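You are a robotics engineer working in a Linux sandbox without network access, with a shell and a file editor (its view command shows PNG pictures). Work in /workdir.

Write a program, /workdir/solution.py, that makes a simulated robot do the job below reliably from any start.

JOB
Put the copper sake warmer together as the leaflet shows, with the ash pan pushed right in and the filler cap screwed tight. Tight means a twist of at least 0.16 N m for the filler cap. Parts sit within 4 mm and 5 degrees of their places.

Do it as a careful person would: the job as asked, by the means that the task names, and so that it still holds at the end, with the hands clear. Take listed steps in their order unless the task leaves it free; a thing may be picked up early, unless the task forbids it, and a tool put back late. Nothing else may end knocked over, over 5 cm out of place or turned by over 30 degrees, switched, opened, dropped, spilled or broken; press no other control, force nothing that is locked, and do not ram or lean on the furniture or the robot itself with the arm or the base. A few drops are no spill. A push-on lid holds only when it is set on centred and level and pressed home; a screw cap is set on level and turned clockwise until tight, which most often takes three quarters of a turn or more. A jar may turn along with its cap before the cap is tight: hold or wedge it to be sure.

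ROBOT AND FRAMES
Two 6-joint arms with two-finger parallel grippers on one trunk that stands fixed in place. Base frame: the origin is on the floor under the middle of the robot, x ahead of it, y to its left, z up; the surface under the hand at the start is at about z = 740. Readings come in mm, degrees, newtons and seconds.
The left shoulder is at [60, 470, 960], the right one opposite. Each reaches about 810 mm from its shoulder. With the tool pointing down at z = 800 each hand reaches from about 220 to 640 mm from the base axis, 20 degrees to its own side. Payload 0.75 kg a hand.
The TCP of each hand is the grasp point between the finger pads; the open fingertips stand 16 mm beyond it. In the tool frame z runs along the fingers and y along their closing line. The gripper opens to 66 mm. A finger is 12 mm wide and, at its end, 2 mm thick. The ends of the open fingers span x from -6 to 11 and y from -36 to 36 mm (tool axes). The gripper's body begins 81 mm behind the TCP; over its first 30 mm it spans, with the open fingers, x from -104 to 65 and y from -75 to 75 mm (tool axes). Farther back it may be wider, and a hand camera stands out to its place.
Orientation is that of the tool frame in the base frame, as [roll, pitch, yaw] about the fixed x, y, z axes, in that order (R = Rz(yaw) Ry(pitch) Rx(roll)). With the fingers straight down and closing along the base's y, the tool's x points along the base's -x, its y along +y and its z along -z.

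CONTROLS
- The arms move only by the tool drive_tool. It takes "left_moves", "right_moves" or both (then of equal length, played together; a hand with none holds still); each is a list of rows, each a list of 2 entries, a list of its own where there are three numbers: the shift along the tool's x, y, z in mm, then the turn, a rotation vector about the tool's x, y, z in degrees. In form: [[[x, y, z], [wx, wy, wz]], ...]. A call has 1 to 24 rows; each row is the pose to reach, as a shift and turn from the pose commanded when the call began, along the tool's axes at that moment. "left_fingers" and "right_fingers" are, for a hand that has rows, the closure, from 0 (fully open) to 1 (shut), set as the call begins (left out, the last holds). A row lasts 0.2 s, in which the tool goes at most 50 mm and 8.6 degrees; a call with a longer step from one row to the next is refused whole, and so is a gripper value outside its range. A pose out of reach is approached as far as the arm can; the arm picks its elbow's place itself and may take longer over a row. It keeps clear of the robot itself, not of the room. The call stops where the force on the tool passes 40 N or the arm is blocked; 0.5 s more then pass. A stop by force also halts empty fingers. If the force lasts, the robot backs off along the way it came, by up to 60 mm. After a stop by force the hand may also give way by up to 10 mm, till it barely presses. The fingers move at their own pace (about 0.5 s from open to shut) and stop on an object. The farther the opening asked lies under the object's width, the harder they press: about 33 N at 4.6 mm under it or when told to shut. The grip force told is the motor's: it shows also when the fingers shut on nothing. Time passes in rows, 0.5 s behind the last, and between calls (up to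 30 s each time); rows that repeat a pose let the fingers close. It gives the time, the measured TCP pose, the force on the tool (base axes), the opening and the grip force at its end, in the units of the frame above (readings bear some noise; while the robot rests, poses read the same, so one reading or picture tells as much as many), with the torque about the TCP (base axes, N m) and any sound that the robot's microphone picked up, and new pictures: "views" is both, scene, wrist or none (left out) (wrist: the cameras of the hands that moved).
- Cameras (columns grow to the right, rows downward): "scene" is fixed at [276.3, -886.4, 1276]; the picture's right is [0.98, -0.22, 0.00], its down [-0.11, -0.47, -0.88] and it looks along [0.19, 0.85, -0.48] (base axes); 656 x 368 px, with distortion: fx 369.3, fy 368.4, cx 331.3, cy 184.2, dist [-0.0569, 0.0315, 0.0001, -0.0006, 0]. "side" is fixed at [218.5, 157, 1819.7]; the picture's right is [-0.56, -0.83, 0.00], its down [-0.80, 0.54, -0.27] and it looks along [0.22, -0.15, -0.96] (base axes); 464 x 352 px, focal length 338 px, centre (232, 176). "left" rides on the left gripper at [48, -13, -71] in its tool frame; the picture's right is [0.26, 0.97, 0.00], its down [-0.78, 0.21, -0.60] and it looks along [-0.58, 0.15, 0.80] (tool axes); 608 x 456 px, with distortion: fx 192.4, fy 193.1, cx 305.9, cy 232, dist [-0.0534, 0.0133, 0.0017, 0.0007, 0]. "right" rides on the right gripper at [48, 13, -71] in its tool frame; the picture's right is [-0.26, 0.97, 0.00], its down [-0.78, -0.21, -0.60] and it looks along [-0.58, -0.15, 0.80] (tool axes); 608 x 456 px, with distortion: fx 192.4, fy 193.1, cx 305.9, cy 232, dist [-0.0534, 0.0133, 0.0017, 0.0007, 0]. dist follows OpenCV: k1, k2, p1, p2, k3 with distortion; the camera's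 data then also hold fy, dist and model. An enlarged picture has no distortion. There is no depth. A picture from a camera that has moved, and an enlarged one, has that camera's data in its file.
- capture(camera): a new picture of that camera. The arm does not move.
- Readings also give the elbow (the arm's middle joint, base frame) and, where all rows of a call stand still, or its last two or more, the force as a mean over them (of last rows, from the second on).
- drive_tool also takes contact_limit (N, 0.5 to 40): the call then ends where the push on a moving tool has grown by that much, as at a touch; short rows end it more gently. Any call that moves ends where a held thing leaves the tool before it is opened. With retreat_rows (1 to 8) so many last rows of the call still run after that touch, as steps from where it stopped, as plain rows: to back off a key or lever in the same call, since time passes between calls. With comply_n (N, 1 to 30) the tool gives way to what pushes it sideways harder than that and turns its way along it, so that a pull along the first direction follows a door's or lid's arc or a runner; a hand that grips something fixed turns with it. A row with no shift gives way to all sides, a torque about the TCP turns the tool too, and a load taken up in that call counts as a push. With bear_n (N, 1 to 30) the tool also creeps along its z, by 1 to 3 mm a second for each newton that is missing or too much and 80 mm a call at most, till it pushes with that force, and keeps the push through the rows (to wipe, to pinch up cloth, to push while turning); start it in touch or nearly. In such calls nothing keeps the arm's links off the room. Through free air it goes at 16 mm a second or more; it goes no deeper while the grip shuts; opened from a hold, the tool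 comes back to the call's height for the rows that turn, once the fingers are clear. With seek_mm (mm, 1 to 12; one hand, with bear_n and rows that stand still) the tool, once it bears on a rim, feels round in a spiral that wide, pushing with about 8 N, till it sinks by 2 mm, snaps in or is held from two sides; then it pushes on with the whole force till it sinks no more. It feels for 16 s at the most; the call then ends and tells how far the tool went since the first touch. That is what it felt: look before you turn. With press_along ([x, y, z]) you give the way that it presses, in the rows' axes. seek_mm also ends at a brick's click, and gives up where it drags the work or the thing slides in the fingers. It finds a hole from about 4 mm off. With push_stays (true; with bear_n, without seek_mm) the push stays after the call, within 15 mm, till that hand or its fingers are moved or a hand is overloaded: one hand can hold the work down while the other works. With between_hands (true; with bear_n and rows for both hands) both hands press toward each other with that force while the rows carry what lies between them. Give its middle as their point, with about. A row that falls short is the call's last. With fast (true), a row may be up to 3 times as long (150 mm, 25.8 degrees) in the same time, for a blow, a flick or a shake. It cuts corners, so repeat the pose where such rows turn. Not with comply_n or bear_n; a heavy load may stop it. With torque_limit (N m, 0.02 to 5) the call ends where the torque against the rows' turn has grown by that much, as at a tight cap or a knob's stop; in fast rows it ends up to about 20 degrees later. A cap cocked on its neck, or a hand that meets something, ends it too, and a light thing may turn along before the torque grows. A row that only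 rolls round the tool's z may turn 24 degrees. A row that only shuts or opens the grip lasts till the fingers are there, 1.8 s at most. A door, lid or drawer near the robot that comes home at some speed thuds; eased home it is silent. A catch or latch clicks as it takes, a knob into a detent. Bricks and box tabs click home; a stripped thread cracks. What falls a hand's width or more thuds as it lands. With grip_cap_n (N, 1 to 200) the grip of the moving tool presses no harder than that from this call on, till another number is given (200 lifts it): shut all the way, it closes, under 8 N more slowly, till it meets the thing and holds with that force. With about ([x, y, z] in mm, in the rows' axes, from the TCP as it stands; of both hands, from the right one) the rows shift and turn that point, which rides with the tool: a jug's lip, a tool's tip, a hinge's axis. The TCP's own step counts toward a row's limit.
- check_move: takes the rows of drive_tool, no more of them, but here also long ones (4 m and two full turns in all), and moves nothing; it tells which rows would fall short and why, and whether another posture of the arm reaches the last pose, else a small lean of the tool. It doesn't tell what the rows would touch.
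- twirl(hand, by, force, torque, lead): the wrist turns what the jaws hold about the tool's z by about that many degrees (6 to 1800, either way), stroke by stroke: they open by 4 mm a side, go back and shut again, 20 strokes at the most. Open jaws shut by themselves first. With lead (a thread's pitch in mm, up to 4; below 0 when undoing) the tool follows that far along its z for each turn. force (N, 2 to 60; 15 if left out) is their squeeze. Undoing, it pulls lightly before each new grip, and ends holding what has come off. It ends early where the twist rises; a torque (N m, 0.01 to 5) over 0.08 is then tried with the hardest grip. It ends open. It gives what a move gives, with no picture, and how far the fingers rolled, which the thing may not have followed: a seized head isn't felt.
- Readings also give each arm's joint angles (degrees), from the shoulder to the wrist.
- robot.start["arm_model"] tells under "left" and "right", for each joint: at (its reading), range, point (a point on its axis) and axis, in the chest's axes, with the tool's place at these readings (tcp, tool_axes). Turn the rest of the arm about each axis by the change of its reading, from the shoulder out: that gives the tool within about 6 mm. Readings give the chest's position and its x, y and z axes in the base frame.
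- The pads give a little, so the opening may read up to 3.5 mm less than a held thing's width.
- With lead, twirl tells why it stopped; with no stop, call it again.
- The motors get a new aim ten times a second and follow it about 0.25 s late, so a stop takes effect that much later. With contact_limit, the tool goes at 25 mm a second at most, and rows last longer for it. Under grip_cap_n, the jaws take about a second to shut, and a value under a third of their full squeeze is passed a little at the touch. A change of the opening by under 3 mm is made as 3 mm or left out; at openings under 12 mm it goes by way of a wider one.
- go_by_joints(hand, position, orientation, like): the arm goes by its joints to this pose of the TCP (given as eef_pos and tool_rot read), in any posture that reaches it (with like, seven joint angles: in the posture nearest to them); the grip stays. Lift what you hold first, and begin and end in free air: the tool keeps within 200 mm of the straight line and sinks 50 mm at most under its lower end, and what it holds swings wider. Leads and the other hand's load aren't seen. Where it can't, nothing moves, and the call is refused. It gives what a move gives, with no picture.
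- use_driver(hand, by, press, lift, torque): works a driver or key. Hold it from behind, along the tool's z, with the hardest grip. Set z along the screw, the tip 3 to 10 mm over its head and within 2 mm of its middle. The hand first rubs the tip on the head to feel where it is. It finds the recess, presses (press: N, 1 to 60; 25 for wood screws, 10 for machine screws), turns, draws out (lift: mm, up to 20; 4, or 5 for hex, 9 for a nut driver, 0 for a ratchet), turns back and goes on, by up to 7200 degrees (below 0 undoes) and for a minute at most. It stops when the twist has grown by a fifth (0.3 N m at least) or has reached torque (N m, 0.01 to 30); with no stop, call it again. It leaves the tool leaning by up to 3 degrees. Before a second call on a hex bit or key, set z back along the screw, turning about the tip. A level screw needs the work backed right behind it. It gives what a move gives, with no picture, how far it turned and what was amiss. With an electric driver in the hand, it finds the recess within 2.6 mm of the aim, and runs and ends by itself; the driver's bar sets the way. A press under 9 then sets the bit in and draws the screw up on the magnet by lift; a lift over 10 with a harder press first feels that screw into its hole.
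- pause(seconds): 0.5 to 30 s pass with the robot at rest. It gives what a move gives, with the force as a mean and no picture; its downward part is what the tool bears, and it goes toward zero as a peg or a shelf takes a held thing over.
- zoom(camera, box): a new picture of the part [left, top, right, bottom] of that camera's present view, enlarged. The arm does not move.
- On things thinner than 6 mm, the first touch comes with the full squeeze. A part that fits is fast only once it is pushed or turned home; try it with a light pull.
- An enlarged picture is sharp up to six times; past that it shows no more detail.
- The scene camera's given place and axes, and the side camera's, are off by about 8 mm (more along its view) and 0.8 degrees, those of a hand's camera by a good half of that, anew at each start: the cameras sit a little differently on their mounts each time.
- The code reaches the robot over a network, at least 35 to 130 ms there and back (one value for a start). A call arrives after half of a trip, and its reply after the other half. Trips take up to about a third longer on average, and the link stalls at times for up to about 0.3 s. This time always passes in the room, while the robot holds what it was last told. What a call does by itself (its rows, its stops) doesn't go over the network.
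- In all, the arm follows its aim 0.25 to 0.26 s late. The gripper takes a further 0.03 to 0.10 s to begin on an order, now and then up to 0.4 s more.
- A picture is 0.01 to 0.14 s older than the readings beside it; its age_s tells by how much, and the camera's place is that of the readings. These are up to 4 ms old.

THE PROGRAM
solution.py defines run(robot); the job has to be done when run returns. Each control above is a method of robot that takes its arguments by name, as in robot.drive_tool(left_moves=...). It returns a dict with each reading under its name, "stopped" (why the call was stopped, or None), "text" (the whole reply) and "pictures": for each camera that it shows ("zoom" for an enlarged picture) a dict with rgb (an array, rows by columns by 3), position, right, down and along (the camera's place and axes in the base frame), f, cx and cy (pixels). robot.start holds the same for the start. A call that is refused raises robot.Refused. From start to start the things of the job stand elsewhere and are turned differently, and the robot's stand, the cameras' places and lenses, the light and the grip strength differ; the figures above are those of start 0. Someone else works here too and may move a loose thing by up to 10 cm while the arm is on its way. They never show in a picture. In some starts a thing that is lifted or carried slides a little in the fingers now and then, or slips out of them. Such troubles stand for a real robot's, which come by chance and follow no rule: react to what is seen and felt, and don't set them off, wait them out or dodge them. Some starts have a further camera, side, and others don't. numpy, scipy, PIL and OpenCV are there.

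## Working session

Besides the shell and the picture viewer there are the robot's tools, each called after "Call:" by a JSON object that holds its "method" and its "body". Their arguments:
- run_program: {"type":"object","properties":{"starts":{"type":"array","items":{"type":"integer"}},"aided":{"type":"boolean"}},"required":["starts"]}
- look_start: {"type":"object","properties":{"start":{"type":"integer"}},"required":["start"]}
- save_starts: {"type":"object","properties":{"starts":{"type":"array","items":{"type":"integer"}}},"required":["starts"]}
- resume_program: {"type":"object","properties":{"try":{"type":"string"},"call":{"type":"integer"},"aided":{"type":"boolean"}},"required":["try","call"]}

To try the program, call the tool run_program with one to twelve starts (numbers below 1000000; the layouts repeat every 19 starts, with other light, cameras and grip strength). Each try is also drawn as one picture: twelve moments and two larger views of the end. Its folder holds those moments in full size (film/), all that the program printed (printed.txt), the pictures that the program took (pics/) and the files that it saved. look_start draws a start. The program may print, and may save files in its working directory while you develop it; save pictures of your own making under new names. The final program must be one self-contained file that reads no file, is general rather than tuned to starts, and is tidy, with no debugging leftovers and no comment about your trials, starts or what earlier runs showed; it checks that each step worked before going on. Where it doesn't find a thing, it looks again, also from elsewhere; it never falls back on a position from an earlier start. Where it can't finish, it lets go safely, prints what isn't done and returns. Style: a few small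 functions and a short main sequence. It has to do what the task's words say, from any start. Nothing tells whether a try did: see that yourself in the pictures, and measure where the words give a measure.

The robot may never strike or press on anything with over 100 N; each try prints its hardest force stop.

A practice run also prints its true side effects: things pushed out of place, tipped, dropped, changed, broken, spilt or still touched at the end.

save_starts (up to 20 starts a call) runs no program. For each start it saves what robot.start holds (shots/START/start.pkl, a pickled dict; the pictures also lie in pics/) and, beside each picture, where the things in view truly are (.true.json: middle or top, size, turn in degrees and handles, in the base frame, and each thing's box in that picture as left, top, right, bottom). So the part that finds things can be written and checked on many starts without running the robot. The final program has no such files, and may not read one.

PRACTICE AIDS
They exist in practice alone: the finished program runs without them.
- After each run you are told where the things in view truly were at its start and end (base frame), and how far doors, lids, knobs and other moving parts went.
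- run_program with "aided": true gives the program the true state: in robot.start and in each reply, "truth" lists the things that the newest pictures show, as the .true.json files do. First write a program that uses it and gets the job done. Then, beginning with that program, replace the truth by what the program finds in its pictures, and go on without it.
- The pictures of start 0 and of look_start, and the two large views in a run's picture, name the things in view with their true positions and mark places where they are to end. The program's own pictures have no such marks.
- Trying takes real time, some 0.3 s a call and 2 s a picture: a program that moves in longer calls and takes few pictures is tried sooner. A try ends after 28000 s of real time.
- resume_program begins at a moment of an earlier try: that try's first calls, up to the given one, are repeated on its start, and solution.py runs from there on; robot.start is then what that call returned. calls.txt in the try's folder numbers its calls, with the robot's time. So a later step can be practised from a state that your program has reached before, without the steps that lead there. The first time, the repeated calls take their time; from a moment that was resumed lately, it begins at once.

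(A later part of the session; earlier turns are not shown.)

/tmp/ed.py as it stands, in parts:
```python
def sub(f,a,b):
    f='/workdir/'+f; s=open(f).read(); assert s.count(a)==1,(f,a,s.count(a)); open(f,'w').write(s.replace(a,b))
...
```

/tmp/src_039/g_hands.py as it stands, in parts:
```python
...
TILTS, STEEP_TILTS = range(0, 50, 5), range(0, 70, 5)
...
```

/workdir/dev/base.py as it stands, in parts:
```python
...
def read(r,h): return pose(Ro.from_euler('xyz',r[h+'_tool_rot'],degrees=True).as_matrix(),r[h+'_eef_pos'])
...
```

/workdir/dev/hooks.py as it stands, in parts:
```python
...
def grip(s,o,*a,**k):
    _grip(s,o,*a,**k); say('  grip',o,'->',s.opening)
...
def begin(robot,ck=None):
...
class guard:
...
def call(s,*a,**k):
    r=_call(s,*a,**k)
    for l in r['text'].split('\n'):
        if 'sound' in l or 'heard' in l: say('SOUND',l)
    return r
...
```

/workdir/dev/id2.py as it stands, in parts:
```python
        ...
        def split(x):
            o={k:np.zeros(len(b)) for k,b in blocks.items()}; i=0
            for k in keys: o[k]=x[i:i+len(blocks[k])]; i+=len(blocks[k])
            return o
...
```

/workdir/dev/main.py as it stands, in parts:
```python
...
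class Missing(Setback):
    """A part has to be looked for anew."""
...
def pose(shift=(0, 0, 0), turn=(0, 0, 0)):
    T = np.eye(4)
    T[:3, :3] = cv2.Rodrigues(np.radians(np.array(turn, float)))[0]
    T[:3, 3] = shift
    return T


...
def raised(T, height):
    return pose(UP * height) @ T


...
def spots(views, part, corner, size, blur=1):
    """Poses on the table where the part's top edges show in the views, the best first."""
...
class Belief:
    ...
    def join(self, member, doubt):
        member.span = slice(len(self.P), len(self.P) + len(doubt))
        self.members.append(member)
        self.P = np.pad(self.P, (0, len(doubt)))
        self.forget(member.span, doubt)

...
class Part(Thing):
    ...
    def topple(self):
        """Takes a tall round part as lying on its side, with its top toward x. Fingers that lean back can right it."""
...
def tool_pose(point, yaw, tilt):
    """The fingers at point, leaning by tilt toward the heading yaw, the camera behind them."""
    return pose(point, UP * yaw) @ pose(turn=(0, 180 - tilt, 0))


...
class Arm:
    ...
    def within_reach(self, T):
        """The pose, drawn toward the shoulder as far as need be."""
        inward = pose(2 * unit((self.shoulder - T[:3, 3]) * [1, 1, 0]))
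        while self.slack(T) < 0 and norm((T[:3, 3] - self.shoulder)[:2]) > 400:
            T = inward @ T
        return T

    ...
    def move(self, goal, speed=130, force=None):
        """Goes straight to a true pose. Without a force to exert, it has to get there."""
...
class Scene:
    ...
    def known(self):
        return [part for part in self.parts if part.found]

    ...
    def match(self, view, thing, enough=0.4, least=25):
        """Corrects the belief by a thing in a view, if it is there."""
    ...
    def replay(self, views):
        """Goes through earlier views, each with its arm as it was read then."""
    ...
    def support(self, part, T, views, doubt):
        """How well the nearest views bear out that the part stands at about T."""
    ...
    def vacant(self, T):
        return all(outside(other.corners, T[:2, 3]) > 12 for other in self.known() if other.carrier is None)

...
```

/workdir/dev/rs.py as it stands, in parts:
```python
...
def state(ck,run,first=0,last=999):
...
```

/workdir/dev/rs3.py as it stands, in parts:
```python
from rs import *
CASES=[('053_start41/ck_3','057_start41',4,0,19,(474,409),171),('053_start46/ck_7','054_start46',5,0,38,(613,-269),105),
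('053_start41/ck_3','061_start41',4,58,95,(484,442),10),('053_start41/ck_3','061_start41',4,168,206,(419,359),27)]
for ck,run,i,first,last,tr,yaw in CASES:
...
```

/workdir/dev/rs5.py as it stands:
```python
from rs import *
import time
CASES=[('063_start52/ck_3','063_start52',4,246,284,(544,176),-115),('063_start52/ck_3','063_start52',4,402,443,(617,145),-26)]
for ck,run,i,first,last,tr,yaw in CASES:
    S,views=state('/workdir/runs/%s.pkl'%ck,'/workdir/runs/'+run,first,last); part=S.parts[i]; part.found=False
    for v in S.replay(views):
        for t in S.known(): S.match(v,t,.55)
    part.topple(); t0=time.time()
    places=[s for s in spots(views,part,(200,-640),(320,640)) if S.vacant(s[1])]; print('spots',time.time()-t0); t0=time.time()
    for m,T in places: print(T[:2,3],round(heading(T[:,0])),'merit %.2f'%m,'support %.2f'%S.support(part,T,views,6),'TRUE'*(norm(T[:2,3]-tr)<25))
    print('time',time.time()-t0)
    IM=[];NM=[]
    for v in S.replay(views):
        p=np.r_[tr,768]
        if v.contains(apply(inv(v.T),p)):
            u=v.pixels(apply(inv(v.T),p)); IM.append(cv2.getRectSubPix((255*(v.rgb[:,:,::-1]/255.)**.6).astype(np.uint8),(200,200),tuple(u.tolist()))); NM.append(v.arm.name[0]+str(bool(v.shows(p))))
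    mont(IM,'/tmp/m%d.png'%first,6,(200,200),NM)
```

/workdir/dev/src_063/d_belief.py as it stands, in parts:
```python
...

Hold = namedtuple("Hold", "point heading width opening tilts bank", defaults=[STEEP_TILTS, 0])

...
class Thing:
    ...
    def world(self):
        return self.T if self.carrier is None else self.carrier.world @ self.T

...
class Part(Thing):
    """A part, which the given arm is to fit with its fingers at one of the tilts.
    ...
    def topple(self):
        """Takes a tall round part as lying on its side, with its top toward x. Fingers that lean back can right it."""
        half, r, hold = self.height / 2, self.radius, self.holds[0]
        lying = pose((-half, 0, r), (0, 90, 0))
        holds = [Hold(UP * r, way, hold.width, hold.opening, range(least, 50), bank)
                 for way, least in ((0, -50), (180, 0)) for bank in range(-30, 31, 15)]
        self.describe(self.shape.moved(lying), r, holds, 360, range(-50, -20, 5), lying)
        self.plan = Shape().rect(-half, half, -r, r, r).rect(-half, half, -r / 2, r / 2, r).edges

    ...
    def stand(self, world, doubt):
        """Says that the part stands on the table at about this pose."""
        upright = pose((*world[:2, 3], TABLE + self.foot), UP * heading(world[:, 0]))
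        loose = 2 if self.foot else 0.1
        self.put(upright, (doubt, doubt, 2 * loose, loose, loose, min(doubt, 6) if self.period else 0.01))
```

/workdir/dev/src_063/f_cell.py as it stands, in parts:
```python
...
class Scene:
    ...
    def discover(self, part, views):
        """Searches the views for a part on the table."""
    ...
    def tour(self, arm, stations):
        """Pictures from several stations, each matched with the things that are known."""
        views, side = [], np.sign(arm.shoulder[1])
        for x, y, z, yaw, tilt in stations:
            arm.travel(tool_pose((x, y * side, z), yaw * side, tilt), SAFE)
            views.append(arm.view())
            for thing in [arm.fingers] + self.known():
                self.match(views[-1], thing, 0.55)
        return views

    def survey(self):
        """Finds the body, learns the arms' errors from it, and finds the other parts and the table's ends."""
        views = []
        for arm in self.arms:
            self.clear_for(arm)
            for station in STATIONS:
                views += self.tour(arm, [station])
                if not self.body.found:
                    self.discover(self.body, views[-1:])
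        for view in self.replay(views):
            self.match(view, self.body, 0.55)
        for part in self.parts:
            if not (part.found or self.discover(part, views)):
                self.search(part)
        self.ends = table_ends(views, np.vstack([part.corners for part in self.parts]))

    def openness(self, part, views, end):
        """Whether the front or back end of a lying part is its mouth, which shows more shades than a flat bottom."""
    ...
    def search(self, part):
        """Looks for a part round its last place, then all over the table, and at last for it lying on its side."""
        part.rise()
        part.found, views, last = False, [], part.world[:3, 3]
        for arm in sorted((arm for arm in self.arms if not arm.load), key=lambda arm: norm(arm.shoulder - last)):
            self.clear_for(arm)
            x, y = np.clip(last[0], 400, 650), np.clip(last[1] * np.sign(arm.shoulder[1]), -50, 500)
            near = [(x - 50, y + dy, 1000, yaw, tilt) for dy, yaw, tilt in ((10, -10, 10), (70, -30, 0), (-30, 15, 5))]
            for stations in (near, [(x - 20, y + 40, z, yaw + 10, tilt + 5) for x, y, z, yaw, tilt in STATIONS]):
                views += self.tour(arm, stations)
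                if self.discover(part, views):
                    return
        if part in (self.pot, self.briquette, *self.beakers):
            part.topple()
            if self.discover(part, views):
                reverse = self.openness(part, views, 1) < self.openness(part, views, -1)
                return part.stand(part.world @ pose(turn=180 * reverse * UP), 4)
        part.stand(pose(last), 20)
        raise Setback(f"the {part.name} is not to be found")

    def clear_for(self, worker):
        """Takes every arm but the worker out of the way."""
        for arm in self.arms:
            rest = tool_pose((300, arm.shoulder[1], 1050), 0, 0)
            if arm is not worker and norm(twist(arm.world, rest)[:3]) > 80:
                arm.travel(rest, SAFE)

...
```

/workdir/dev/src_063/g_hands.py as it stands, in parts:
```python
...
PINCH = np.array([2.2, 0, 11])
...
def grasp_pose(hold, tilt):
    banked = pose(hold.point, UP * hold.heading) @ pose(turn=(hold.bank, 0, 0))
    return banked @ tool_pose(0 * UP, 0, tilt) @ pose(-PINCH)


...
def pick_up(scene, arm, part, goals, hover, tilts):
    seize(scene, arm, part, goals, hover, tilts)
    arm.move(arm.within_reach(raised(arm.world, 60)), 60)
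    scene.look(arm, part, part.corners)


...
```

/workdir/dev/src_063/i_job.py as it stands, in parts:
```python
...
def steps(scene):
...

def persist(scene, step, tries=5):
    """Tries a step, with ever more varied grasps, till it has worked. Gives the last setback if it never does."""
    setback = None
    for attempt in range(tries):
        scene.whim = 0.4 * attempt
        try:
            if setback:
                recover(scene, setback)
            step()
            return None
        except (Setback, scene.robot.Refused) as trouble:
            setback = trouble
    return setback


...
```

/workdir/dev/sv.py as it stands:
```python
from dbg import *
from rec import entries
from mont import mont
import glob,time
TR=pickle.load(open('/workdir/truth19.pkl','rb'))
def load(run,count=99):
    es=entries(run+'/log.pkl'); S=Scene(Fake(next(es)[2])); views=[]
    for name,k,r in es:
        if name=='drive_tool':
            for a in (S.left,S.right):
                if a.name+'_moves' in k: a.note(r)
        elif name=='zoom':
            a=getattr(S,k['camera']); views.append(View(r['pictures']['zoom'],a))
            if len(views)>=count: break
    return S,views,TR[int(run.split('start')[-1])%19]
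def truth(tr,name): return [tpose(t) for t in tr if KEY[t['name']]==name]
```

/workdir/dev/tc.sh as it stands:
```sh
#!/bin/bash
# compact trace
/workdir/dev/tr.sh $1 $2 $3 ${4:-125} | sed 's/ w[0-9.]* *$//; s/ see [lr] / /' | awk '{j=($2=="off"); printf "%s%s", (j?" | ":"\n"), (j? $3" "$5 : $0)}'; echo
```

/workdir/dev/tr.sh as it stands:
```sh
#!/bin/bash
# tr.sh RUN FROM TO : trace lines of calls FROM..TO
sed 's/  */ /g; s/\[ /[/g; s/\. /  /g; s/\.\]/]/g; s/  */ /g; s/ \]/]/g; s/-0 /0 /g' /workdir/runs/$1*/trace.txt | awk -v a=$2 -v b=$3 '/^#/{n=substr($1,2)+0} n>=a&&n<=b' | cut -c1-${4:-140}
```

View /tmp/m.png

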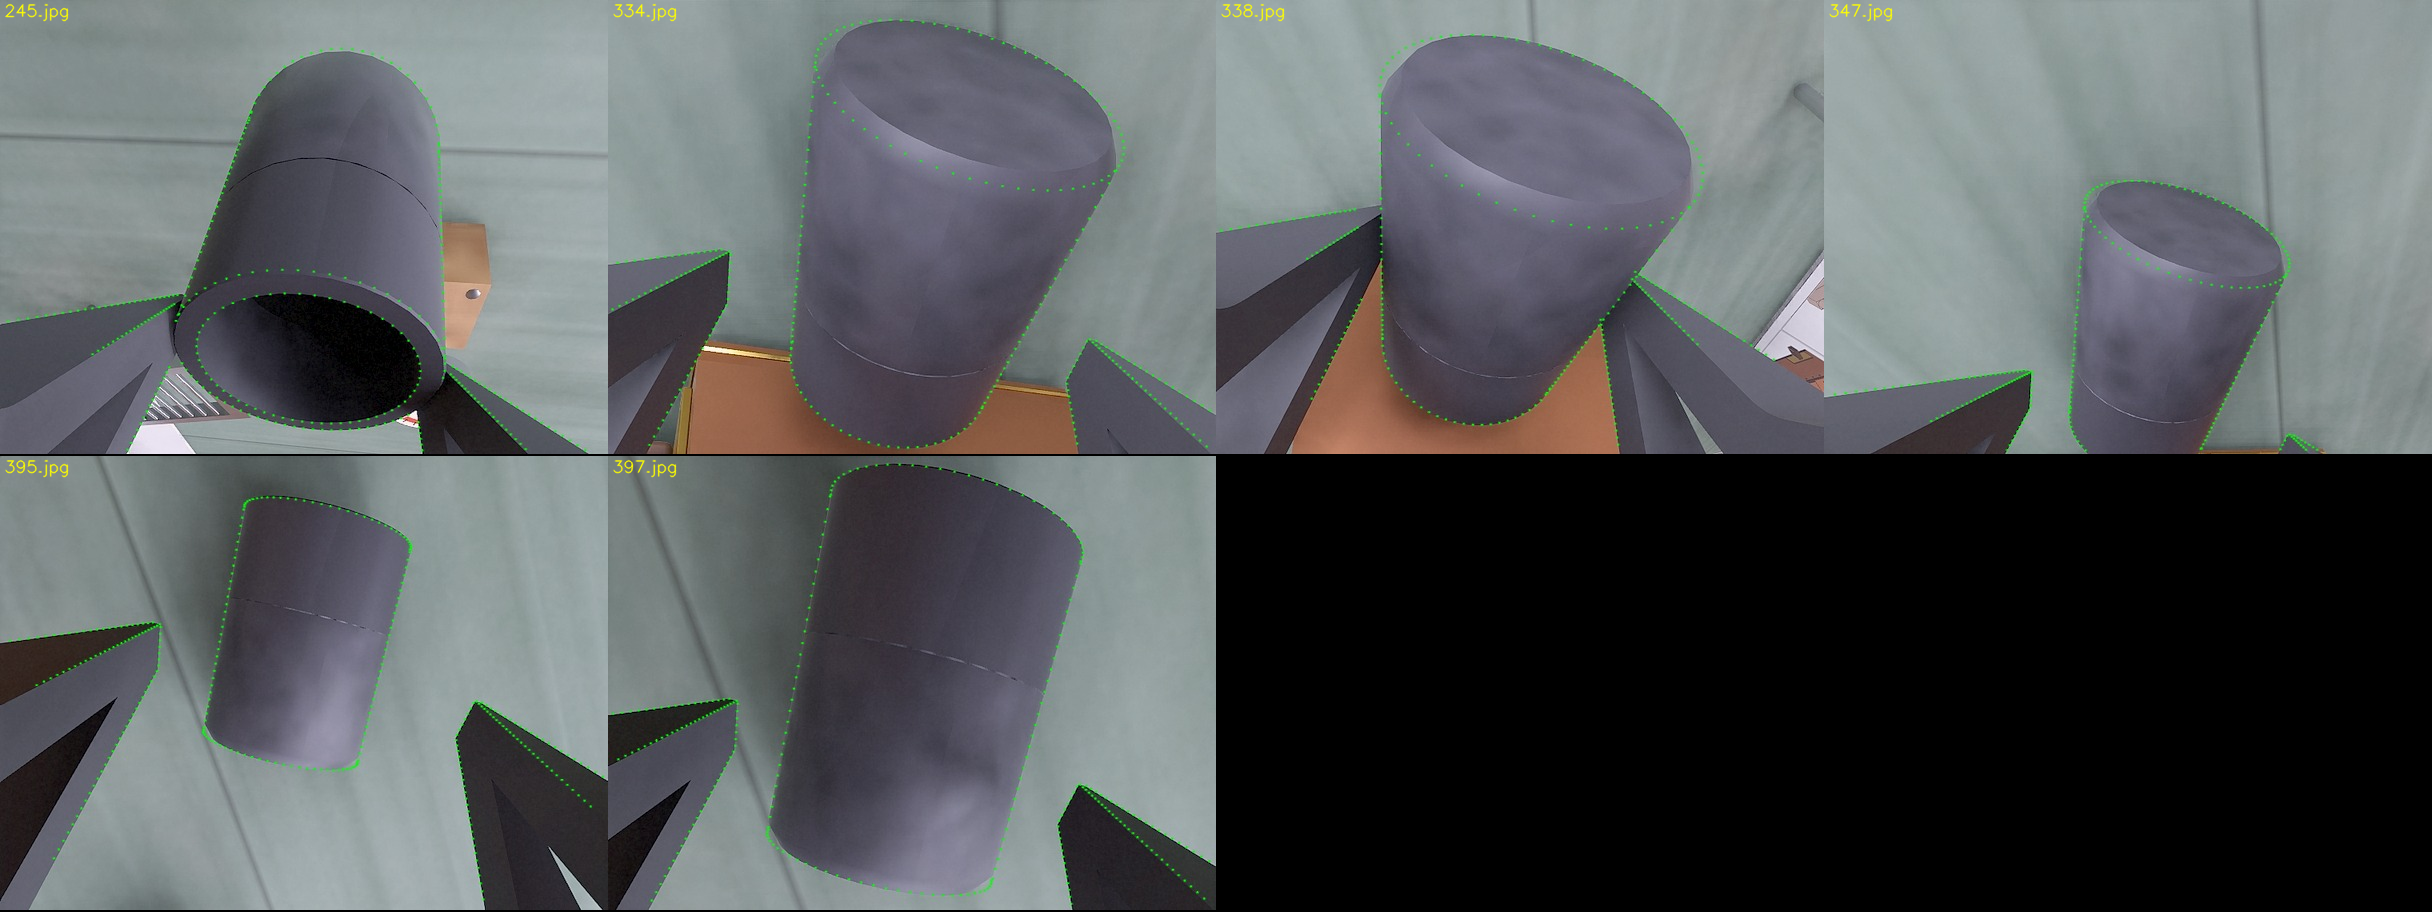

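```bash
cd /workdir/dev; sed -i "s/'TRUE'\*(norm(T\[:2,3\]-tr)<25)/'TRUE'*int(norm(T[:2,3]-tr)<25)/" rs5.py; python3 rs5.py && python3 -c "
import cv2,numpy as np
cv2.imwrite('/tmp/m.png',np.vstack([cv2.imread('/tmp/m246.png'),cv2.imread('/tmp/m402.png')]))"
```

```text
spots 2.0937113761901855
[ 792. -104.] 72 merit 0.29 support 0.31 
[302. 492.] 91 merit 0.27 support 0.26 
[ 764. -224.] -91 merit 0.27 support 0.45 
[244. 492.] -91 merit 0.26 support 0.20 
[420.  70.] -120 merit 0.24 support 0.14 
[ 756. -430.] -14 merit 0.23 support 0.32 
[258. 492.] 91 merit 0.23 support 0.25 
[768.  88.] 86 merit 0.22 support 0.39 
[406.  78.] 58 merit 0.21 support 0.18 
[540. 178.] 62 merit 0.21 support 0.62 TRUE
[314. 492.] 91 merit 0.21 support 0.26 
[598. 582.] 0 merit 0.21 support 0.31 
[758.  22.] 101 merit 0.21 support 0.33 
time 1.2636966705322266
spots 2.0859880447387695
[ 792. -104.] 72 merit 0.27 support 0.31 
[302. 492.] 91 merit 0.26 support 0.26 
[ 766. -224.] -91 merit 0.26 support 0.44 
[244. 492.] -91 merit 0.25 support 0.20 
[416.  68.] 62 merit 0.23 support 0.23 
[ 760. -432.] -14 merit 0.22 support 0.17 
[324. 188.] -91 merit 0.22 support 0.21 
[258. 492.] -91 merit 0.22 support 0.20 
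[418. 548.] 0 merit 0.21 support 0.37 
[ 324. -144.] -82 merit 0.21 support 0.19 
[ 770. -106.] -91 merit 0.20 support 0.45 
time 1.0801117420196533
```

View /tmp/m.png

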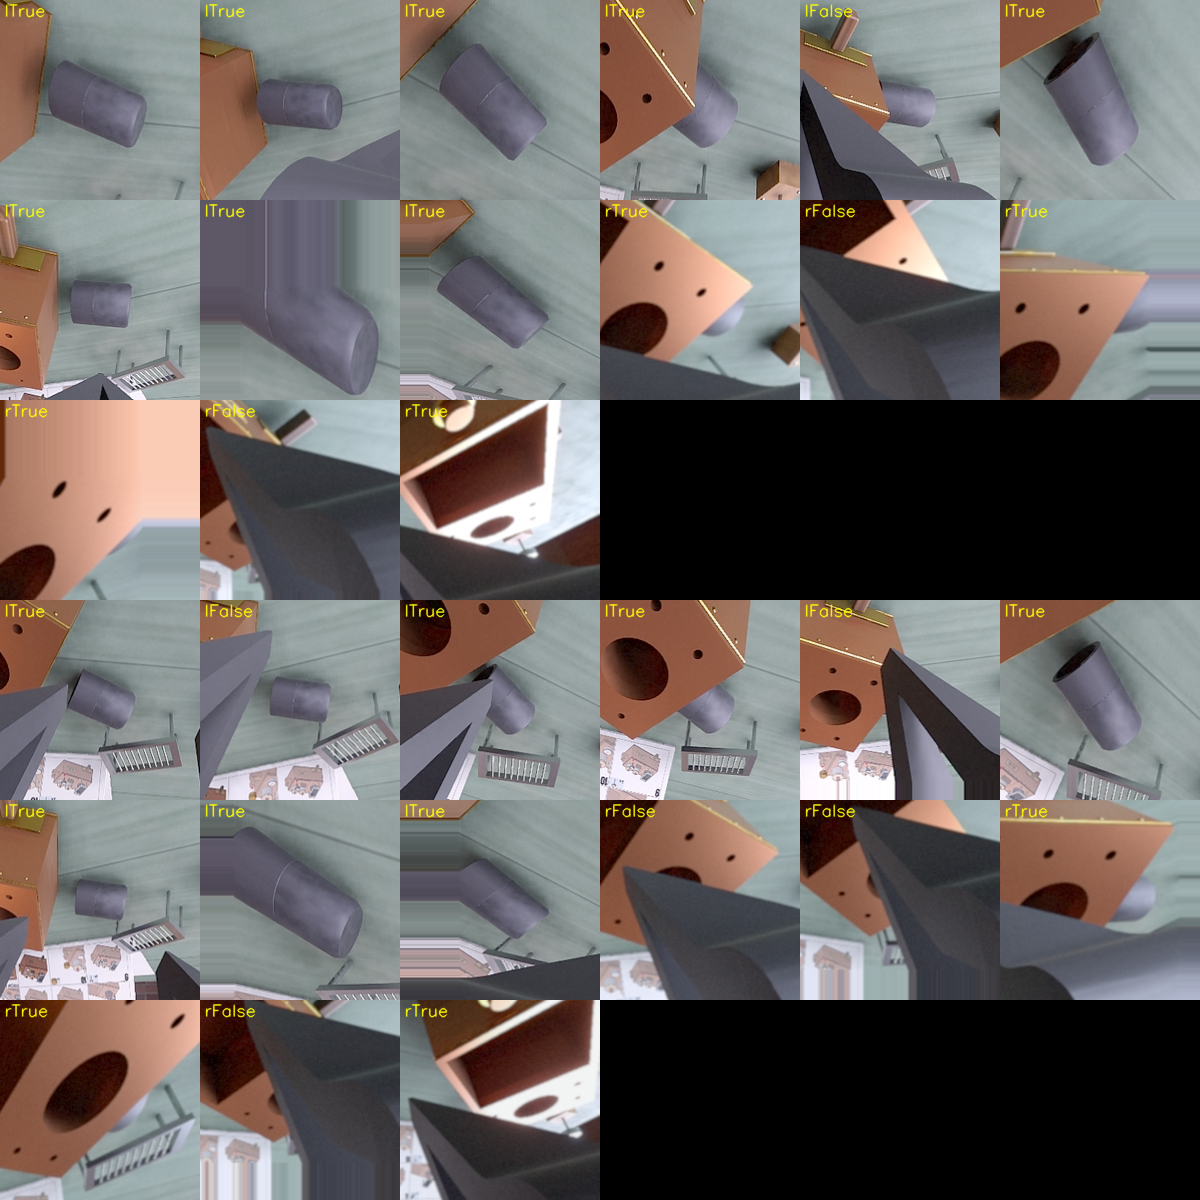

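```bash
cd /workdir/dev; cat > rs6.py <<'EOF'
from rs import *
import time
CASES=[('063_start52/ck_3','063_start52',4,246,284,(544,176),(554,313)),('063_start52/ck_3','063_start52',4,402,443,(617,145),(520,222)),
('053_start41/ck_3','057_start41',4,0,19,(474,409),(529,416)),('053_start46/ck_7','054_start46',5,0,38,(613,-269),(630,-230)),
('053_start41/ck_3','061_start41',4,58,95,(484,442),(453,417)),('053_start41/ck_3','061_start41',4,168,206,(419,359),(456,415))]
for ck,run,i,first,last,tr,was in CASES:
    S,views=state('/workdir/runs/%s.pkl'%ck,'/workdir/runs/'+run,first,last); part=S.parts[i]; part.found=False
    for v in S.replay(views):
        for t in S.known(): S.match(v,t,.55)
    part.topple(); print(run,len(views))
    for nm,vs,corner,size in (('near3',views[:3],np.array(was)-250,(250,250)),('arm9',views[:9],np.array(was)-250,(250,250)),('arm9 all',views[:9],(200,-640),(320,640)),('all',views,np.array(was)-250,(250,250))):
        places=[s for s in spots(vs,part,corner,size) if S.vacant(s[1])]
        sc=[(m/2+S.support(part,T,vs,6),k,norm(T[:2,3]-tr)<20) for k,(m,T) in enumerate(places)]
        t=max([s for s in sc if s[2]],default=(0,-1)); f=max([s for s in sc if not s[2]],default=(0,0))
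        print('   ',nm,'true %.2f rank %d of %d false %.2f'%(t[0],t[1],len(sc),f[0]),flush=True)
EOF
python3 rs6.py
```

```text
063_start52 18
    near3 true 0.74 rank 0 of 14 false 0.54
    arm9 true 0.75 rank 0 of 17 false 0.70
    arm9 all true 0.72 rank 1 of 14 false 0.56
    all true 0.73 rank 2 of 18 false 0.54
063_start52 18
    near3 true 0.82 rank 0 of 19 false 0.42
    arm9 true 0.79 rank 0 of 15 false 0.66
    arm9 all true 0.79 rank 0 of 16 false 0.52
    all true 0.74 rank 9 of 15 false 0.50
057_start41 9
    near3 true 0.74 rank 1 of 13 false 0.60
    arm9 true 0.76 rank 1 of 17 false 0.55
    arm9 all true 0.76 rank 1 of 15 false 0.55
    all true 0.76 rank 1 of 16 false 0.55
054_start46 18
    near3 true 0.77 rank 0 of 25 false 0.63
    arm9 true 0.79 rank 0 of 24 false 0.52
    arm9 all true 0.79 rank 0 of 21 false 0.50
    all true 0.77 rank 0 of 25 false 0.76
061_start41 18
    near3 true 0.67 rank 2 of 17 false 0.50
    arm9 true 0.71 rank 0 of 18 false 0.44
    arm9 all true 0.72 rank 0 of 16 false 0.56
    all true 0.71 rank 0 of 19 false 0.44
061_start41 18
    near3 true 0.85 rank 0 of 18 false 0.54
    arm9 true 0.81 rank 1 of 18 false 0.51
    arm9 all true 0.81 rank 1 of 12 false 0.56
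    all true 0.80 rank 0 of 17 false 0.48
```

```bash
cd /workdir/runs; python3 - <<'EOF'
import glob,re
for f in sorted(glob.glob('*/trace.txt')):
    L=open(f).read().split('\n')
    if not any('DONE finding' in l for l in L): continue
    n=0; out=[]; last=''
    for l in L:
        if re.match(r'#\d+ take ',l): last=' '.join(l.split()[3:-2]); n+=last!='body'
        if 'left the tool' in l or ('SETBACK' in l and 'not where' in l and not (out and out[-1][0]==int(l.split()[0][1:]))):
            out.append((int(l.split()[0][1:]),('slip ' if 'left the' in l else 'moved ')+(last if 'left the' in l else l.split('the ')[1][:10]),n))
    if int(f[:3])>=40: print(f[:-10],n,out)
EOF
```

```text
042_start11 19 []
042_start12 18 [(57, 'moved beaker lid', 2), (236, 'moved ash pan is', 6)]
042_start13 18 [(142, 'moved body is no', 4), (377, 'slip bath cover', 10), (595, 'slip filler cap', 17)]
044_start15 7 [(193, 'moved body is no', 4), (234, 'moved body is no', 5), (274, 'moved body is no', 6)]
044_start16 10 [(182, 'slip ash pan', 6)]
044_start17 12 []
044_start18 6 [(196, 'moved body is no', 5)]
044_start19 17 [(160, 'moved ash pan is', 6)]
044_start20 17 [(136, 'slip ash pan', 4)]
047_start16 9 []
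047_start17 7 []
047_start18 16 [(223, 'moved fire pot i', 6)]
047_start19 18 [(308, 'moved grill is n', 9)]
047_start21 19 [(32, 'moved ash pan is', 1), (745, 'slip beaker', 13)]
047_start22 18 [(73, 'moved beaker lid', 3), (264, 'slip fire pot', 7)]
050_start23 16 [(194, 'moved fire pot i', 5)]
050_start24 16 []
050_start25 15 []
050_start26 17 [(122, 'moved body is no', 4), (152, 'slip bath cover', 5)]
050_start35 19 []
050_start36 16 []
051_start27 2 [(73, 'moved grill is n', 2)]
051_start28 16 []
051_start29 19 [(57, 'moved ash pan is', 2)]
051_start30 17 [(42, 'slip ash pan', 1)]
051_start31 16 []
051_start32 13 []
051_start33 16 [(470, 'moved beaker lid', 13)]
051_start34 15 []
051_start37 17 [(170, 'moved body is no', 6)]
051_start38 18 [(79, 'moved beaker lid', 3), (141, 'slip filler cap', 6)]
053_start39 14 []
053_start40 20 [(119, 'moved filler cap', 5)]
053_start41 16 []
053_start42 16 [(32, 'moved ash pan is', 1)]
053_start43 17 [(59, 'slip beaker', 2)]
053_start46 11 [(436, 'slip beaker', 11)]
053_start51 17 [(32, 'moved ash pan is', 1)]
053_start55 17 [(191, 'slip ash pan', 6)]
063_start44 16 [(97, 'moved filler cap', 4)]
063_start45 17 [(98, 'moved filler cap', 4)]
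063_start47 16 []
063_start48 16 []
063_start49 18 [(492, 'moved beaker lid', 14)]
063_start50 16 []
063_start52 8 [(246, 'slip fire pot', 6), (400, 'slip fire pot', 8)]
063_start53 15 [(144, 'moved body is no', 4)]
063_start54 17 []
063_start56 17 [(357, 'moved bath cover', 9)]
```

```bash
cd /workdir/dev; cat > _e.py <<'EOF'
from ed import *
sub('src/f_cell.py','part.found, views, last = False, [], part.world[:3, 3]','part.found, tours, last = False, [], part.world[:3, 3]')
sub('src/f_cell.py','''            self.clear_for(arm)
            x, y = np.clip(last[0]''','''            self.clear_for(arm)
            tours.append([])
            x, y = np.clip(last[0]''')
sub('src/f_cell.py','''                views += self.tour(arm, stations)
                if self.discover(part, views):
                    return
''','''                tours[-1] += self.tour(arm, stations)
                if self.discover(part, tours[-1]):
                    return
''')
sub('src/f_cell.py','''            if self.discover(part, views):
                reverse = self.openness(part, views, 1) < self.openness(part, views, -1)
                return part.stand(part.world @ pose(turn=180 * reverse * UP), 4)
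''','''            for views in tours:
                if self.discover(part, views):
                    reverse = self.openness(part, views, 1) < self.openness(part, views, -1)
                    return part.stand(part.world @ pose(turn=180 * reverse * UP), 4)
''')
sub('src/f_cell.py','''        for x, y, z, yaw, tilt in stations:
''','''        for x, y, z, yaw, tilt in stations + self.whim * RANDOM.uniform(-1, 1, 5) * (15, 25, 0, 10, 0):
''')
sub('src/i_job.py','def persist(scene, step, tries=5):','def persist(scene, step, tries=8):')
sub('src/i_job.py','scene.whim = 0.4 * attempt','scene.whim = 0.4 * min(attempt, 4)')
sub('src/d_belief.py','''        holds = [Hold(UP * r, way, hold.width, hold.opening, range(least, 50), bank)
                 for way, least in ((0, -50), (180, 0)) for bank in range(-30, 31, 15)]
''','''        holds = [Hold(UP * r, way, hold.width, hold.opening, range(least, 50), bank, 4)
                 for way, least in ((0, -50), (180, 0)) for bank in range(-30, 31, 15)]
''')
sub('src/d_belief.py','''Hold = namedtuple("Hold", "point heading width opening tilts bank", defaults=[STEEP_TILTS, 0])''','''Hold = namedtuple("Hold", "point heading width opening tilts bank deeper", defaults=[STEEP_TILTS, 0, 0])''')
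sub('src/g_hands.py','return banked @ tool_pose(0 * UP, 0, tilt) @ pose(-PINCH)','return banked @ tool_pose(-hold.deeper * UP, 0, tilt) @ pose(-PINCH)')
EOF
python3 _e.py; cat >> hooks.py <<'EOF'
def go_drop(robot,ck,step,index,height,shift=(0,0),last=None):
    """practice only: lets a part fall from a height, then goes on"""
    S=begin(robot,ck); part=S.parts[index]; arm=part.arm
    with guard():
        M.pick_up(S,arm,part,[pose((430,250*np.sign(arm.shoulder[1]),900))@t for t in Part.__dict__.get('x',[pose(turn=UP*a) for a in range(0,360,30)])],25*UP,range(0,35,5))
        arm.move(arm.within_reach(pose((*shift,height-60))@arm.world)); arm.grip(arm.opening+8); arm.call('pause',seconds=3)
        if last is None:
            arm.move(raised(arm.world,60)); S.tour(arm,[(part.world[0,3]-70,abs(part.world[1,3]),1000,0,10)]); return
        print('dropped at',ST['R'].n+ST['base'])
        def first():
            if not first.done: first.done=True; raise Missing(part)
            list(M.steps(S))[step][1]()
        first.done=False; print(M.persist(S,first,5)); M.persist(S,partial(M.withdraw,S),2)
EOF
cat > drop.sh <<'EOF'
#!/bin/bash
# drop.sh RUN STEP PARTINDEX "height,(dx,dy),last"
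D=$(ls -d /workdir/runs/$1*|head -1); grep -h "CHECKPOINT $2\$" $D/trace.txt
printf "import sys; sys.path.insert(0,'/workdir/dev')\nfrom hooks import *\ndef run(robot): go_drop(robot,'$D/ck_$2.pkl',$2,$3,$4)\n" > /workdir/solution.py
EOF
chmod +x drop.sh
printf "import sys; sys.path.insert(0,'/workdir/dev')\nfrom hooks import *\ndef run(robot): go_missing(robot,'/workdir/runs/063_start52/ck_3.pkl',246,4,3,4,8)\n" > /workdir/solution.py; sed -n 244,248p ../runs/063_start52/calls.txt | cut -c1-100
```

```text
244 385.1 s drive_tool
245 385.2 s zoom
246 387.6 s drive_tool
247 389.4 s drive_tool
248 389.6 s zoom
```

Call:
{"method": "resume_program", "body": {"try": "063_start52", "call": 246}}

```text
start 52: the program ran to its end; ended at 978 s after 386 calls; force stops 1, the hardest at 40 N; side effects: none; picture: runs/064_start52/film.png
truly, at the start (base frame, mm): copper warmer body middle [628.0, -80.0, 809.0], turned -77.0 degrees; ash pan middle [478.0, 185.0, 755.0], turned -71.0 degrees; iron fire pot middle [554.0, 313.0, 778.0], turned -72.0 degrees; charcoal briquette middle [327.0, 233.0, 763.0], turned -59.0 degrees; snack grill middle [690.0, 204.0, 772.0], turned 18.0 degrees; bath cover middle [423.0, -345.0, 757.0], turned -89.0 degrees; tin beaker middle [554.0, -303.0, 798.0], turned -82.0 degrees; beaker lid middle [377.0, -33.0, 754.0], turned -75.0 degrees; tin beaker middle [699.0, -417.0, 798.0], turned -123.0 degrees; beaker lid middle [397.0, -132.0, 754.0], turned -68.0 degrees; sake thermometer middle [629.0, 354.0, 786.0], turned -90.0 degrees; filler cap middle [450.0, -5.0, 749.0], turned -107.0 degrees
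truly, at the end (base frame, mm): copper warmer body middle [462.0, -27.0, 809.0], turned -121.0 degrees; ash pan middle [475.0, 80.0, 768.0], turned -121.0 degrees; iron fire pot middle [226.0, 57.0, 768.0], turned -88.0 degrees; charcoal briquette middle [327.0, 233.0, 763.0], turned -59.0 degrees; snack grill middle [690.0, 204.0, 772.0], turned 18.0 degrees; bath cover middle [423.0, -345.0, 757.0], turned -89.0 degrees; tin beaker middle [554.0, -303.0, 798.0], turned -82.0 degrees; beaker lid middle [259.0, -100.0, 754.0], turned -15.0 degrees; tin beaker middle [699.0, -417.0, 798.0], turned -123.0 degrees; beaker lid middle [337.0, -222.0, 754.0], turned -68.0 degrees; sake thermometer middle [631.0, 355.0, 786.0], turned -87.0 degrees; filler cap middle [280.0, -177.0, 749.0], turned -61.0 degrees
#246 the fire pot is not where it was
#311 the fire pot is out of reach
#366 the fire pot is not where it was
#418 the left arm does not get through
#435 the hand does not get to the fire pot
#588 the fire pot does not go in
#600 the fire pot is not where it was
#611 the left arm does not get through
GAVE UP the fire pot the fire pot is out of reach
```

```bash
cd /workdir/runs/064_start52; grep -vE "support|mv . .*F \[.*w[0-9.]+ +$" trace.txt | sed 's/  */ /g' | cut -c1-170 | head -130
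```

```text
#246 SETBACK the fire pot is not where it was
#246 recover
#284 openness 1 -0.40
#284 openness -1 0.00
#284 draw_near
#284 seat fire pot body
#284 stand_up fire pot
#284 set_aside fire pot
#285 take left fire pot tilt15 hd0
#286 grip 66 -> 65.6
#290 see l fire pot 0.56/0.56/0.56 n163 [-0.6 -0.9 0.2 0. 0.2 0.1]
#292 see l fire pot 0.57/0.57/0.58 n145 [ 0.1 -0.1 0.3 0. 0.1 0. ]
#294 see l fire pot 0.57/0.57/0.57 n147 [-0.3 -0. 0. 0. 0. 0. ]
#296 see l fire pot 0.59/0.60/0.60 n148 [ 0.2 0.3 0.1 0. 0. -0.1]
#300 grip 0 -> 55.2
#302 see l fire pot 0.67 n157 [-2.2 -2.1 0.2 1.4 0.2 -2.9]
#302 carry fire pot
#306 see l fire pot 0.65 n157 [-0. -0. 0. 0.1 -0. -0.2]
#309 grip 66 -> 66.0
#311 see l fire pot 0.56/0.56/0.56 n136 [ 1.2 0.9 0. -0. -0.1 -0.2]
#311 SETBACK the fire pot is out of reach
#311 recover
#313 grip 66 -> 66.0
#354 openness 1 -0.50
#354 openness -1 0.00
#354 draw_near
#354 seat fire pot body
#354 stand_up fire pot
#355 take left fire pot tilt25 hd0
#356 grip 66 -> 66.0
#359 see l fire pot 0.70 n130 [-0.6 1.3 0.4 -0. 0. 0.5]
#361 see l fire pot 0.71 n120 [ 0.1 0.1 -0. -0. 0. 0. ]
#365 grip 0 -> 54.8
#366 mv l [ 0. 0. 60.] miss [-0.6 0.8 -0.8 0.2 -0.2 -0.3] F [ 9. -3. -0.] w0.0 STOP ow 7 (left hand): the held thing left the tool; the commanded pose is now the measured
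#366 SETBACK the fire pot is not where it was
#366 recover
#368 grip 50 -> 50.4
#408 openness 1 -0.33
#408 openness -1 0.00
#408 draw_near
#408 seat fire pot body
#408 stand_up fire pot
#409 take left fire pot tilt40 hd0
#410 grip 66 -> 66.0
#413 see l fire pot 0.69 n164 [ 0.6 1. 0.3 -0. 0.1 0.6]
#415 see l fire pot 0.76 n147 [ 0. 0.1 -0.2 -0. 0.1 -0. ]
#417 see l fire pot 0.77 n144 [ 0.1 -0. -0.1 -0. 0.1 -0. ]
#418 mv l [ -2. 6. -13.] miss [ 3.1 -7. 14.5 -0.4 -1.9 -0.6] F [1. 0. 4.] w66.0 STOP at 40 N (the readings are from after the stop); the commanded pose is now the measure
#418 SETBACK the left arm does not get through
#418 recover
#420 grip 66 -> 66.0
#425 see l body 0.87 n594 [-0.2 0.2 0.2 -0. 0. -0. ]
#425 draw_near
#425 seat fire pot body
#425 stand_up fire pot
#425 take left fire pot tilt42 hd0
#426 grip 66 -> 66.0
#430 see l fire pot 0.63 n171 [-0.6 0.5 0.2 -0. 0.1 -0.1]
#432 see l fire pot 0.67 n199 [ 0. 0. -0.5 -0. 0.1 -0.1]
#435 SETBACK the hand does not get to the fire pot
#435 recover
#437 grip 66 -> 66.0
#442 see l body 0.87 n594 [-0.1 -0.1 0.1 -0. 0. -0. ]
#442 draw_near
#442 seat fire pot body
#442 stand_up fire pot
#442 take left fire pot tilt38 hd0
#443 grip 66 -> 66.0
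#447 see l fire pot 0.59/0.59/0.60 n144 [ 0.1 0.9 0.4 -0. 0.1 -0.5]
#449 see l fire pot 0.76 n123 [ 0.1 0.2 -0.4 -0. 0. -0.2]
#451 see l fire pot 0.77 n123 [-0.2 -0.1 -0.1 0. 0. -0. ]
#454 grip 0 -> 54.8
#456 see l fire pot 0.77 n121 [-1.7 0.6 0.6 -0.4 -0.7 -0.2]
#456 carry fire pot
#461 see l fire pot 0.75 n121 [-0.3 -0. -0.1 -0.1 0.4 0. ]
#464 grip 66 -> 65.8
#466 see l fire pot 0.88 n78 [-0.8 -2.9 -1.4 -0. 0. 0. ]
#466 take left fire pot tilt45 hd-15
#467 grip 66 -> 65.8
#471 see l fire pot 0.56/0.56/0.56 n221 [ 0.6 0. -0.7 -0. 0. -0. ]
#473 see l fire pot 0.48/0.48/0.48 n172 [-0.1 -0.3 0.3 0. 0. -0. ]
#476 grip 0 -> 54.8
#478 see l fire pot 0.68 n203 [-0.8 1.8 -0.2 0.1 -0.5 -0. ]
#478 carry fire pot
#482 see l body 0.86 n196 [ 0.1 -0.2 0.6 0. 0. 0. ]
#482 see l fire pot 0.68 n203 [ 0. -0.7 -1.7 -0.4 0.1 0. ]
#482 line_up fire pot body
#483 see l body 0.90 n114 [-0.2 0. 0.3 0.1 -0. -0. ]
#483 see l fire pot 0.69 n136 [ 0.1 0. -0.2 -0. 0.2 -0. ]
#483 off 2.0 short 23.1
#485 see l body 0.88 n126 [-0.1 -0.1 0.2 0. -0. -0. ]
#485 see l fire pot 0.61 n167 [ 0.1 -0. -0.1 -0.1 0.1 0. ]
#485 off 0.5 short 10.3
#487 see l body 0.87 n122 [-0.1 0.1 0.2 0. -0. -0. ]
#487 see l fire pot 0.64 n203 [ 0.1 -0. 0.1 -0. -0.2 0. ]
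#487 off 2.5 short 4.7
#489 see l body 0.86 n111 [ 0. 0.1 0.1 0. -0. -0. ]
#489 see l fire pot 0.64 n203 [ 0. 0. 0. 0. -0.1 0. ]
#489 off 1.6 short 2.6
#491 see l body 0.87 n106 [ 0. -0.3 0.1 -0. 0. -0. ]
#491 see l fire pot 0.63 n200 [-0. -0. 0. 0. 0. -0.]
#491 off 1.4 short 0.5
#493 see l body 0.85 n106 [-0.1 0.1 0.1 0. 0. -0. ]
#493 see l fire pot 0.64 n203 [ 0. 0. 0. 0. -0. 0.]
#493 off 1.1 short 0.6
#494 mv l [ 1. 1. -5.] miss [ 0.2 0.9 3. -0.2 0.2 0.4] F [ 2. -1. 6.] w54.6 f2 
#495 see l body 0.87 n106 [-0.1 0.1 0.4 -0. 0. -0. ]
#495 see l fire pot 0.59/0.62 n171 [-0.2 -0. 0. -0. 0.2 0. ]
#495 off 1.1 short -0.3
#496 line_up fire pot body
#497 see l body 0.88 n123 [-0.1 -0.2 0.1 0. -0. 0. ]
#497 see l fire pot 0.61 n172 [-0.5 0.1 -0.1 0.1 0.5 -0. ]
#497 off 2.5 short 9.9
#499 see l body 0.87 n129 [ 0.2 0.1 0.1 0. -0. 0. ]
#499 see l fire pot 0.65 n203 [-0. 0. 0.1 0. -0. -0. ]
#499 off 2.4 short 7.7
#501 see l body 0.86 n114 [-0.1 -0.1 -0.1 -0. 0. -0. ]
#501 see l fire pot 0.63 n203 [-0. 0. 0. 0. -0. -0.]
#501 off 1.0 short 3.0
#503 see l body 0.86 n122 [ 0.2 0. 0.1 0. -0. -0. ]
#503 see l fire pot 0.63 n203 [-0. 0. 0. -0. -0. -0.]
#503 off 1.6 short 3.6
#505 see l body 0.86 n117 [-0.2 0.1 0. 0. 0. 0. ]
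#505 see l fire pot 0.65 n203 [ 0. 0. 0. 0. -0. -0.]
#505 off 1.7 short 2.1
#507 see l body 0.86 n112 [ 0.1 0.2 0.1 0. -0. -0. ]
#507 see l fire pot 0.65 n203 [-0. -0. 0. -0. 0. 0.]
#507 off 1.2 short 2.2
#508 mv l [ 1. 0. -6.] miss [ 0.4 0.9 2.4 -0.6 0.4 0.4] F [ 1. -0. 6.] w54.6 f3 
#509 see l body 0.85 n110 [ 0. -0.1 0.1 -0. -0. -0. ]
```

View /workdir/runs/064_start52/film.png

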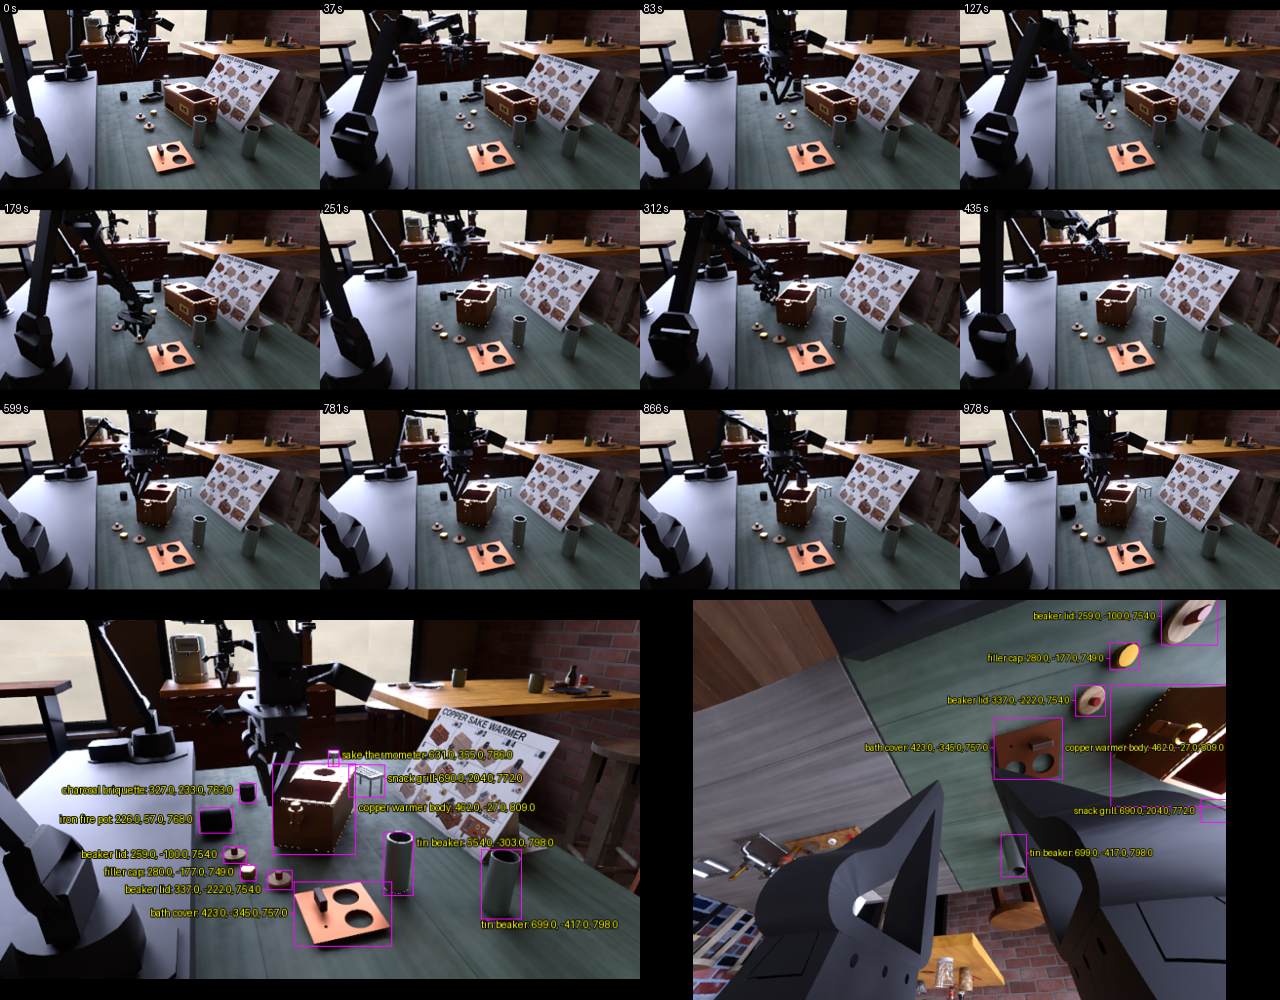

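```bash
cd /workdir/dev; python3 - <<'EOF'
import cv2,numpy as np
ims=[]
for n in (413,417,432,451,456,466,471,473,478,483,495,509):
    im=cv2.resize(cv2.imread('../runs/064_start52/ov/%03d.jpg'%n),(400,300)); cv2.putText(im,str(n),(3,15),0,.5,(0,255,255)); ims.append(im)
cv2.imwrite('/tmp/m.png',np.vstack([np.hstack(ims[k:k+4]) for k in (0,4,8)]))
EOF
./tc.sh 064_start52 409 419 150; ./tc.sh 064_start52 430 435 150; ./tc.sh 064_start52 584 612 130 | grep -v "body 0"
```

```text
#409 mv r [-46 -87 47] miss [-1.8 0.8 -1.3 0.4 -0.3 -0.1] F [0 1 -7]
#409 take left fire pot tilt40 hd0
#410 grip 66 -> 66.0
#411 mv l [221 -252 -74] miss [1.3 2.1 -8.6 0.7 0.8 -0.4] F [-20 6 -4]
#412 mv l [-1 -2 -133] miss [-1 -3 3.1 0.3 0.2 0.1] F [4 1 5]
#413 fire pot 0.69 n164 [0.6 1 0.3 0 0.1 0.6]
#414 mv l [2 4 -44] miss [2.8 -6.4 13.7 -0.7 -1.9 -0.8] F [-5 0 17]
#415 fire pot 0.76 n147 [0 0.1 -0.2 0 0.1 -0]
#416 mv l [-3 6 -13] miss [2.8 -6.4 13.7 -0.6 -2 -1] F [-14 2 28]
#417 fire pot 0.77 n144 [0.1 0 -0.1 0 0.1 -0]
#418 mv l [-2 6 -13] miss [3.1 -7 14.5 -0.4 -1.9 -0.6] F [1 0 4] w66.0 STOP at 40 N (the readings are from after the stop); the commanded pose is now 
#418 SETBACK the left arm does not get through
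#418 recover
#419 mv l [0 0 0] miss [0.4 0 0 0 -0.1 0.1] F [4 -1 2]

#430 fire pot 0.63 n171 [-0.6 0.5 0.2 0 0.1 -0.1]
#431 mv l [4 2 -41] miss [1.1 -2.1 -0.4 -0.1 0.3 -0.1] F [-12 3 4]
#432 fire pot 0.67 n199 [0 0 -0.5 0 0.1 -0.1]
#433 mv l [-7 -22 -26] miss [4.7 -1 1.7 -0.2 -0.8 0.1] F [-12 4 5]
#434 mv l [-5 1 -2] miss [0.6 -1 2.7 0.1 -0.6 0] F [15 -5 -8]
#435 mv l [-1 1 -3] miss [2.2 -2.6 5.3 -0.3 -0.5 -0.3] F [-12 3 4]
#435 SETBACK the hand does not get to the fire pot
#435 recover

#584 mv l [1 2 -0] miss [0.2 0.7 -1.5 0 0.1 0.2] F [0 1 0]
#585 fire pot 0.74 n200 [0 0 0 0 0 0] | 0.9 2.1
#586 mv l [1 1 -6] miss [0.7 0.1 2.5 -0.3 0.2 0.5] F [2 -3 6] w54.4 f3 
#587 fire pot 0.72 n172 [-1.2 0.3 -0.1 0.3 1.4 -0] | 1.2 -0.7
#588 mv l [0 0 10] miss [0.8 1.4 -2 0.3 0 -0.1] F [0 -1 -12]
#588 SETBACK the fire pot does not go in
#588 recover
#589 mv l [0 0 93] miss [-0.1 2 0.6 -0.1 -0.2 0.4] F [1 -1 -10]
#590 mv l [-106 202 -2] miss [-2 0.6 5.4 -1.2 -0.8 0.1] F [11 -6 0]
#591 mv l [-104 202 -8] miss [1 -2.1 2.2 -0.6 -0.2 0.1] F [9 0 1]
#592 mv r [51 240 -15] miss [1.2 -2.5 -4.5 -0.9 0.2 0.2] F [-8 -6 -3]
#593 mv r [50 243 -11] miss [1.3 3.1 -2.9 -0.5 0 0.2] F [-7 -13 -3]
#594 draw_near
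#594 seat fire pot body
#594 carry fire pot
#595 mv r [-51 -242 16] miss [-2.8 -0.8 2.7 0.5 0 -0.3] F [9 8 3]
#596 mv r [-48 -241 14] miss [1.1 0.7 -0.9 0.9 -0.2 0.1] F [8 1 2]
#597 mv l [105 -204 7] miss [0.1 1.4 -6.4 0.9 0.7 0.1] F [-6 3 -5]
#598 mv l [105 -205 14] miss [-0.3 -2.9 -4.5 0.5 0.2 0.2] F [-9 13 -5]
#599 mv l [0 3 -83] miss [2.4 0.6 1.6 0.2 -0.1 -0.1] F [0 -2 1]
#600 fire pot 0.22/0.46/0.47 n196 NO
#600 SETBACK the fire pot is not where it was
#600 recover
#611 SOUND heard: thud
#611 mv l [-60 1 -47] miss [16.3 1 18.6 -1.1 -9.2 5.6] F [5 -8 4] w0.0 STOP ow 9 (left hand): the held thing left the tool; the co
#611 SETBACK the left arm does not get through
#611 recover
```

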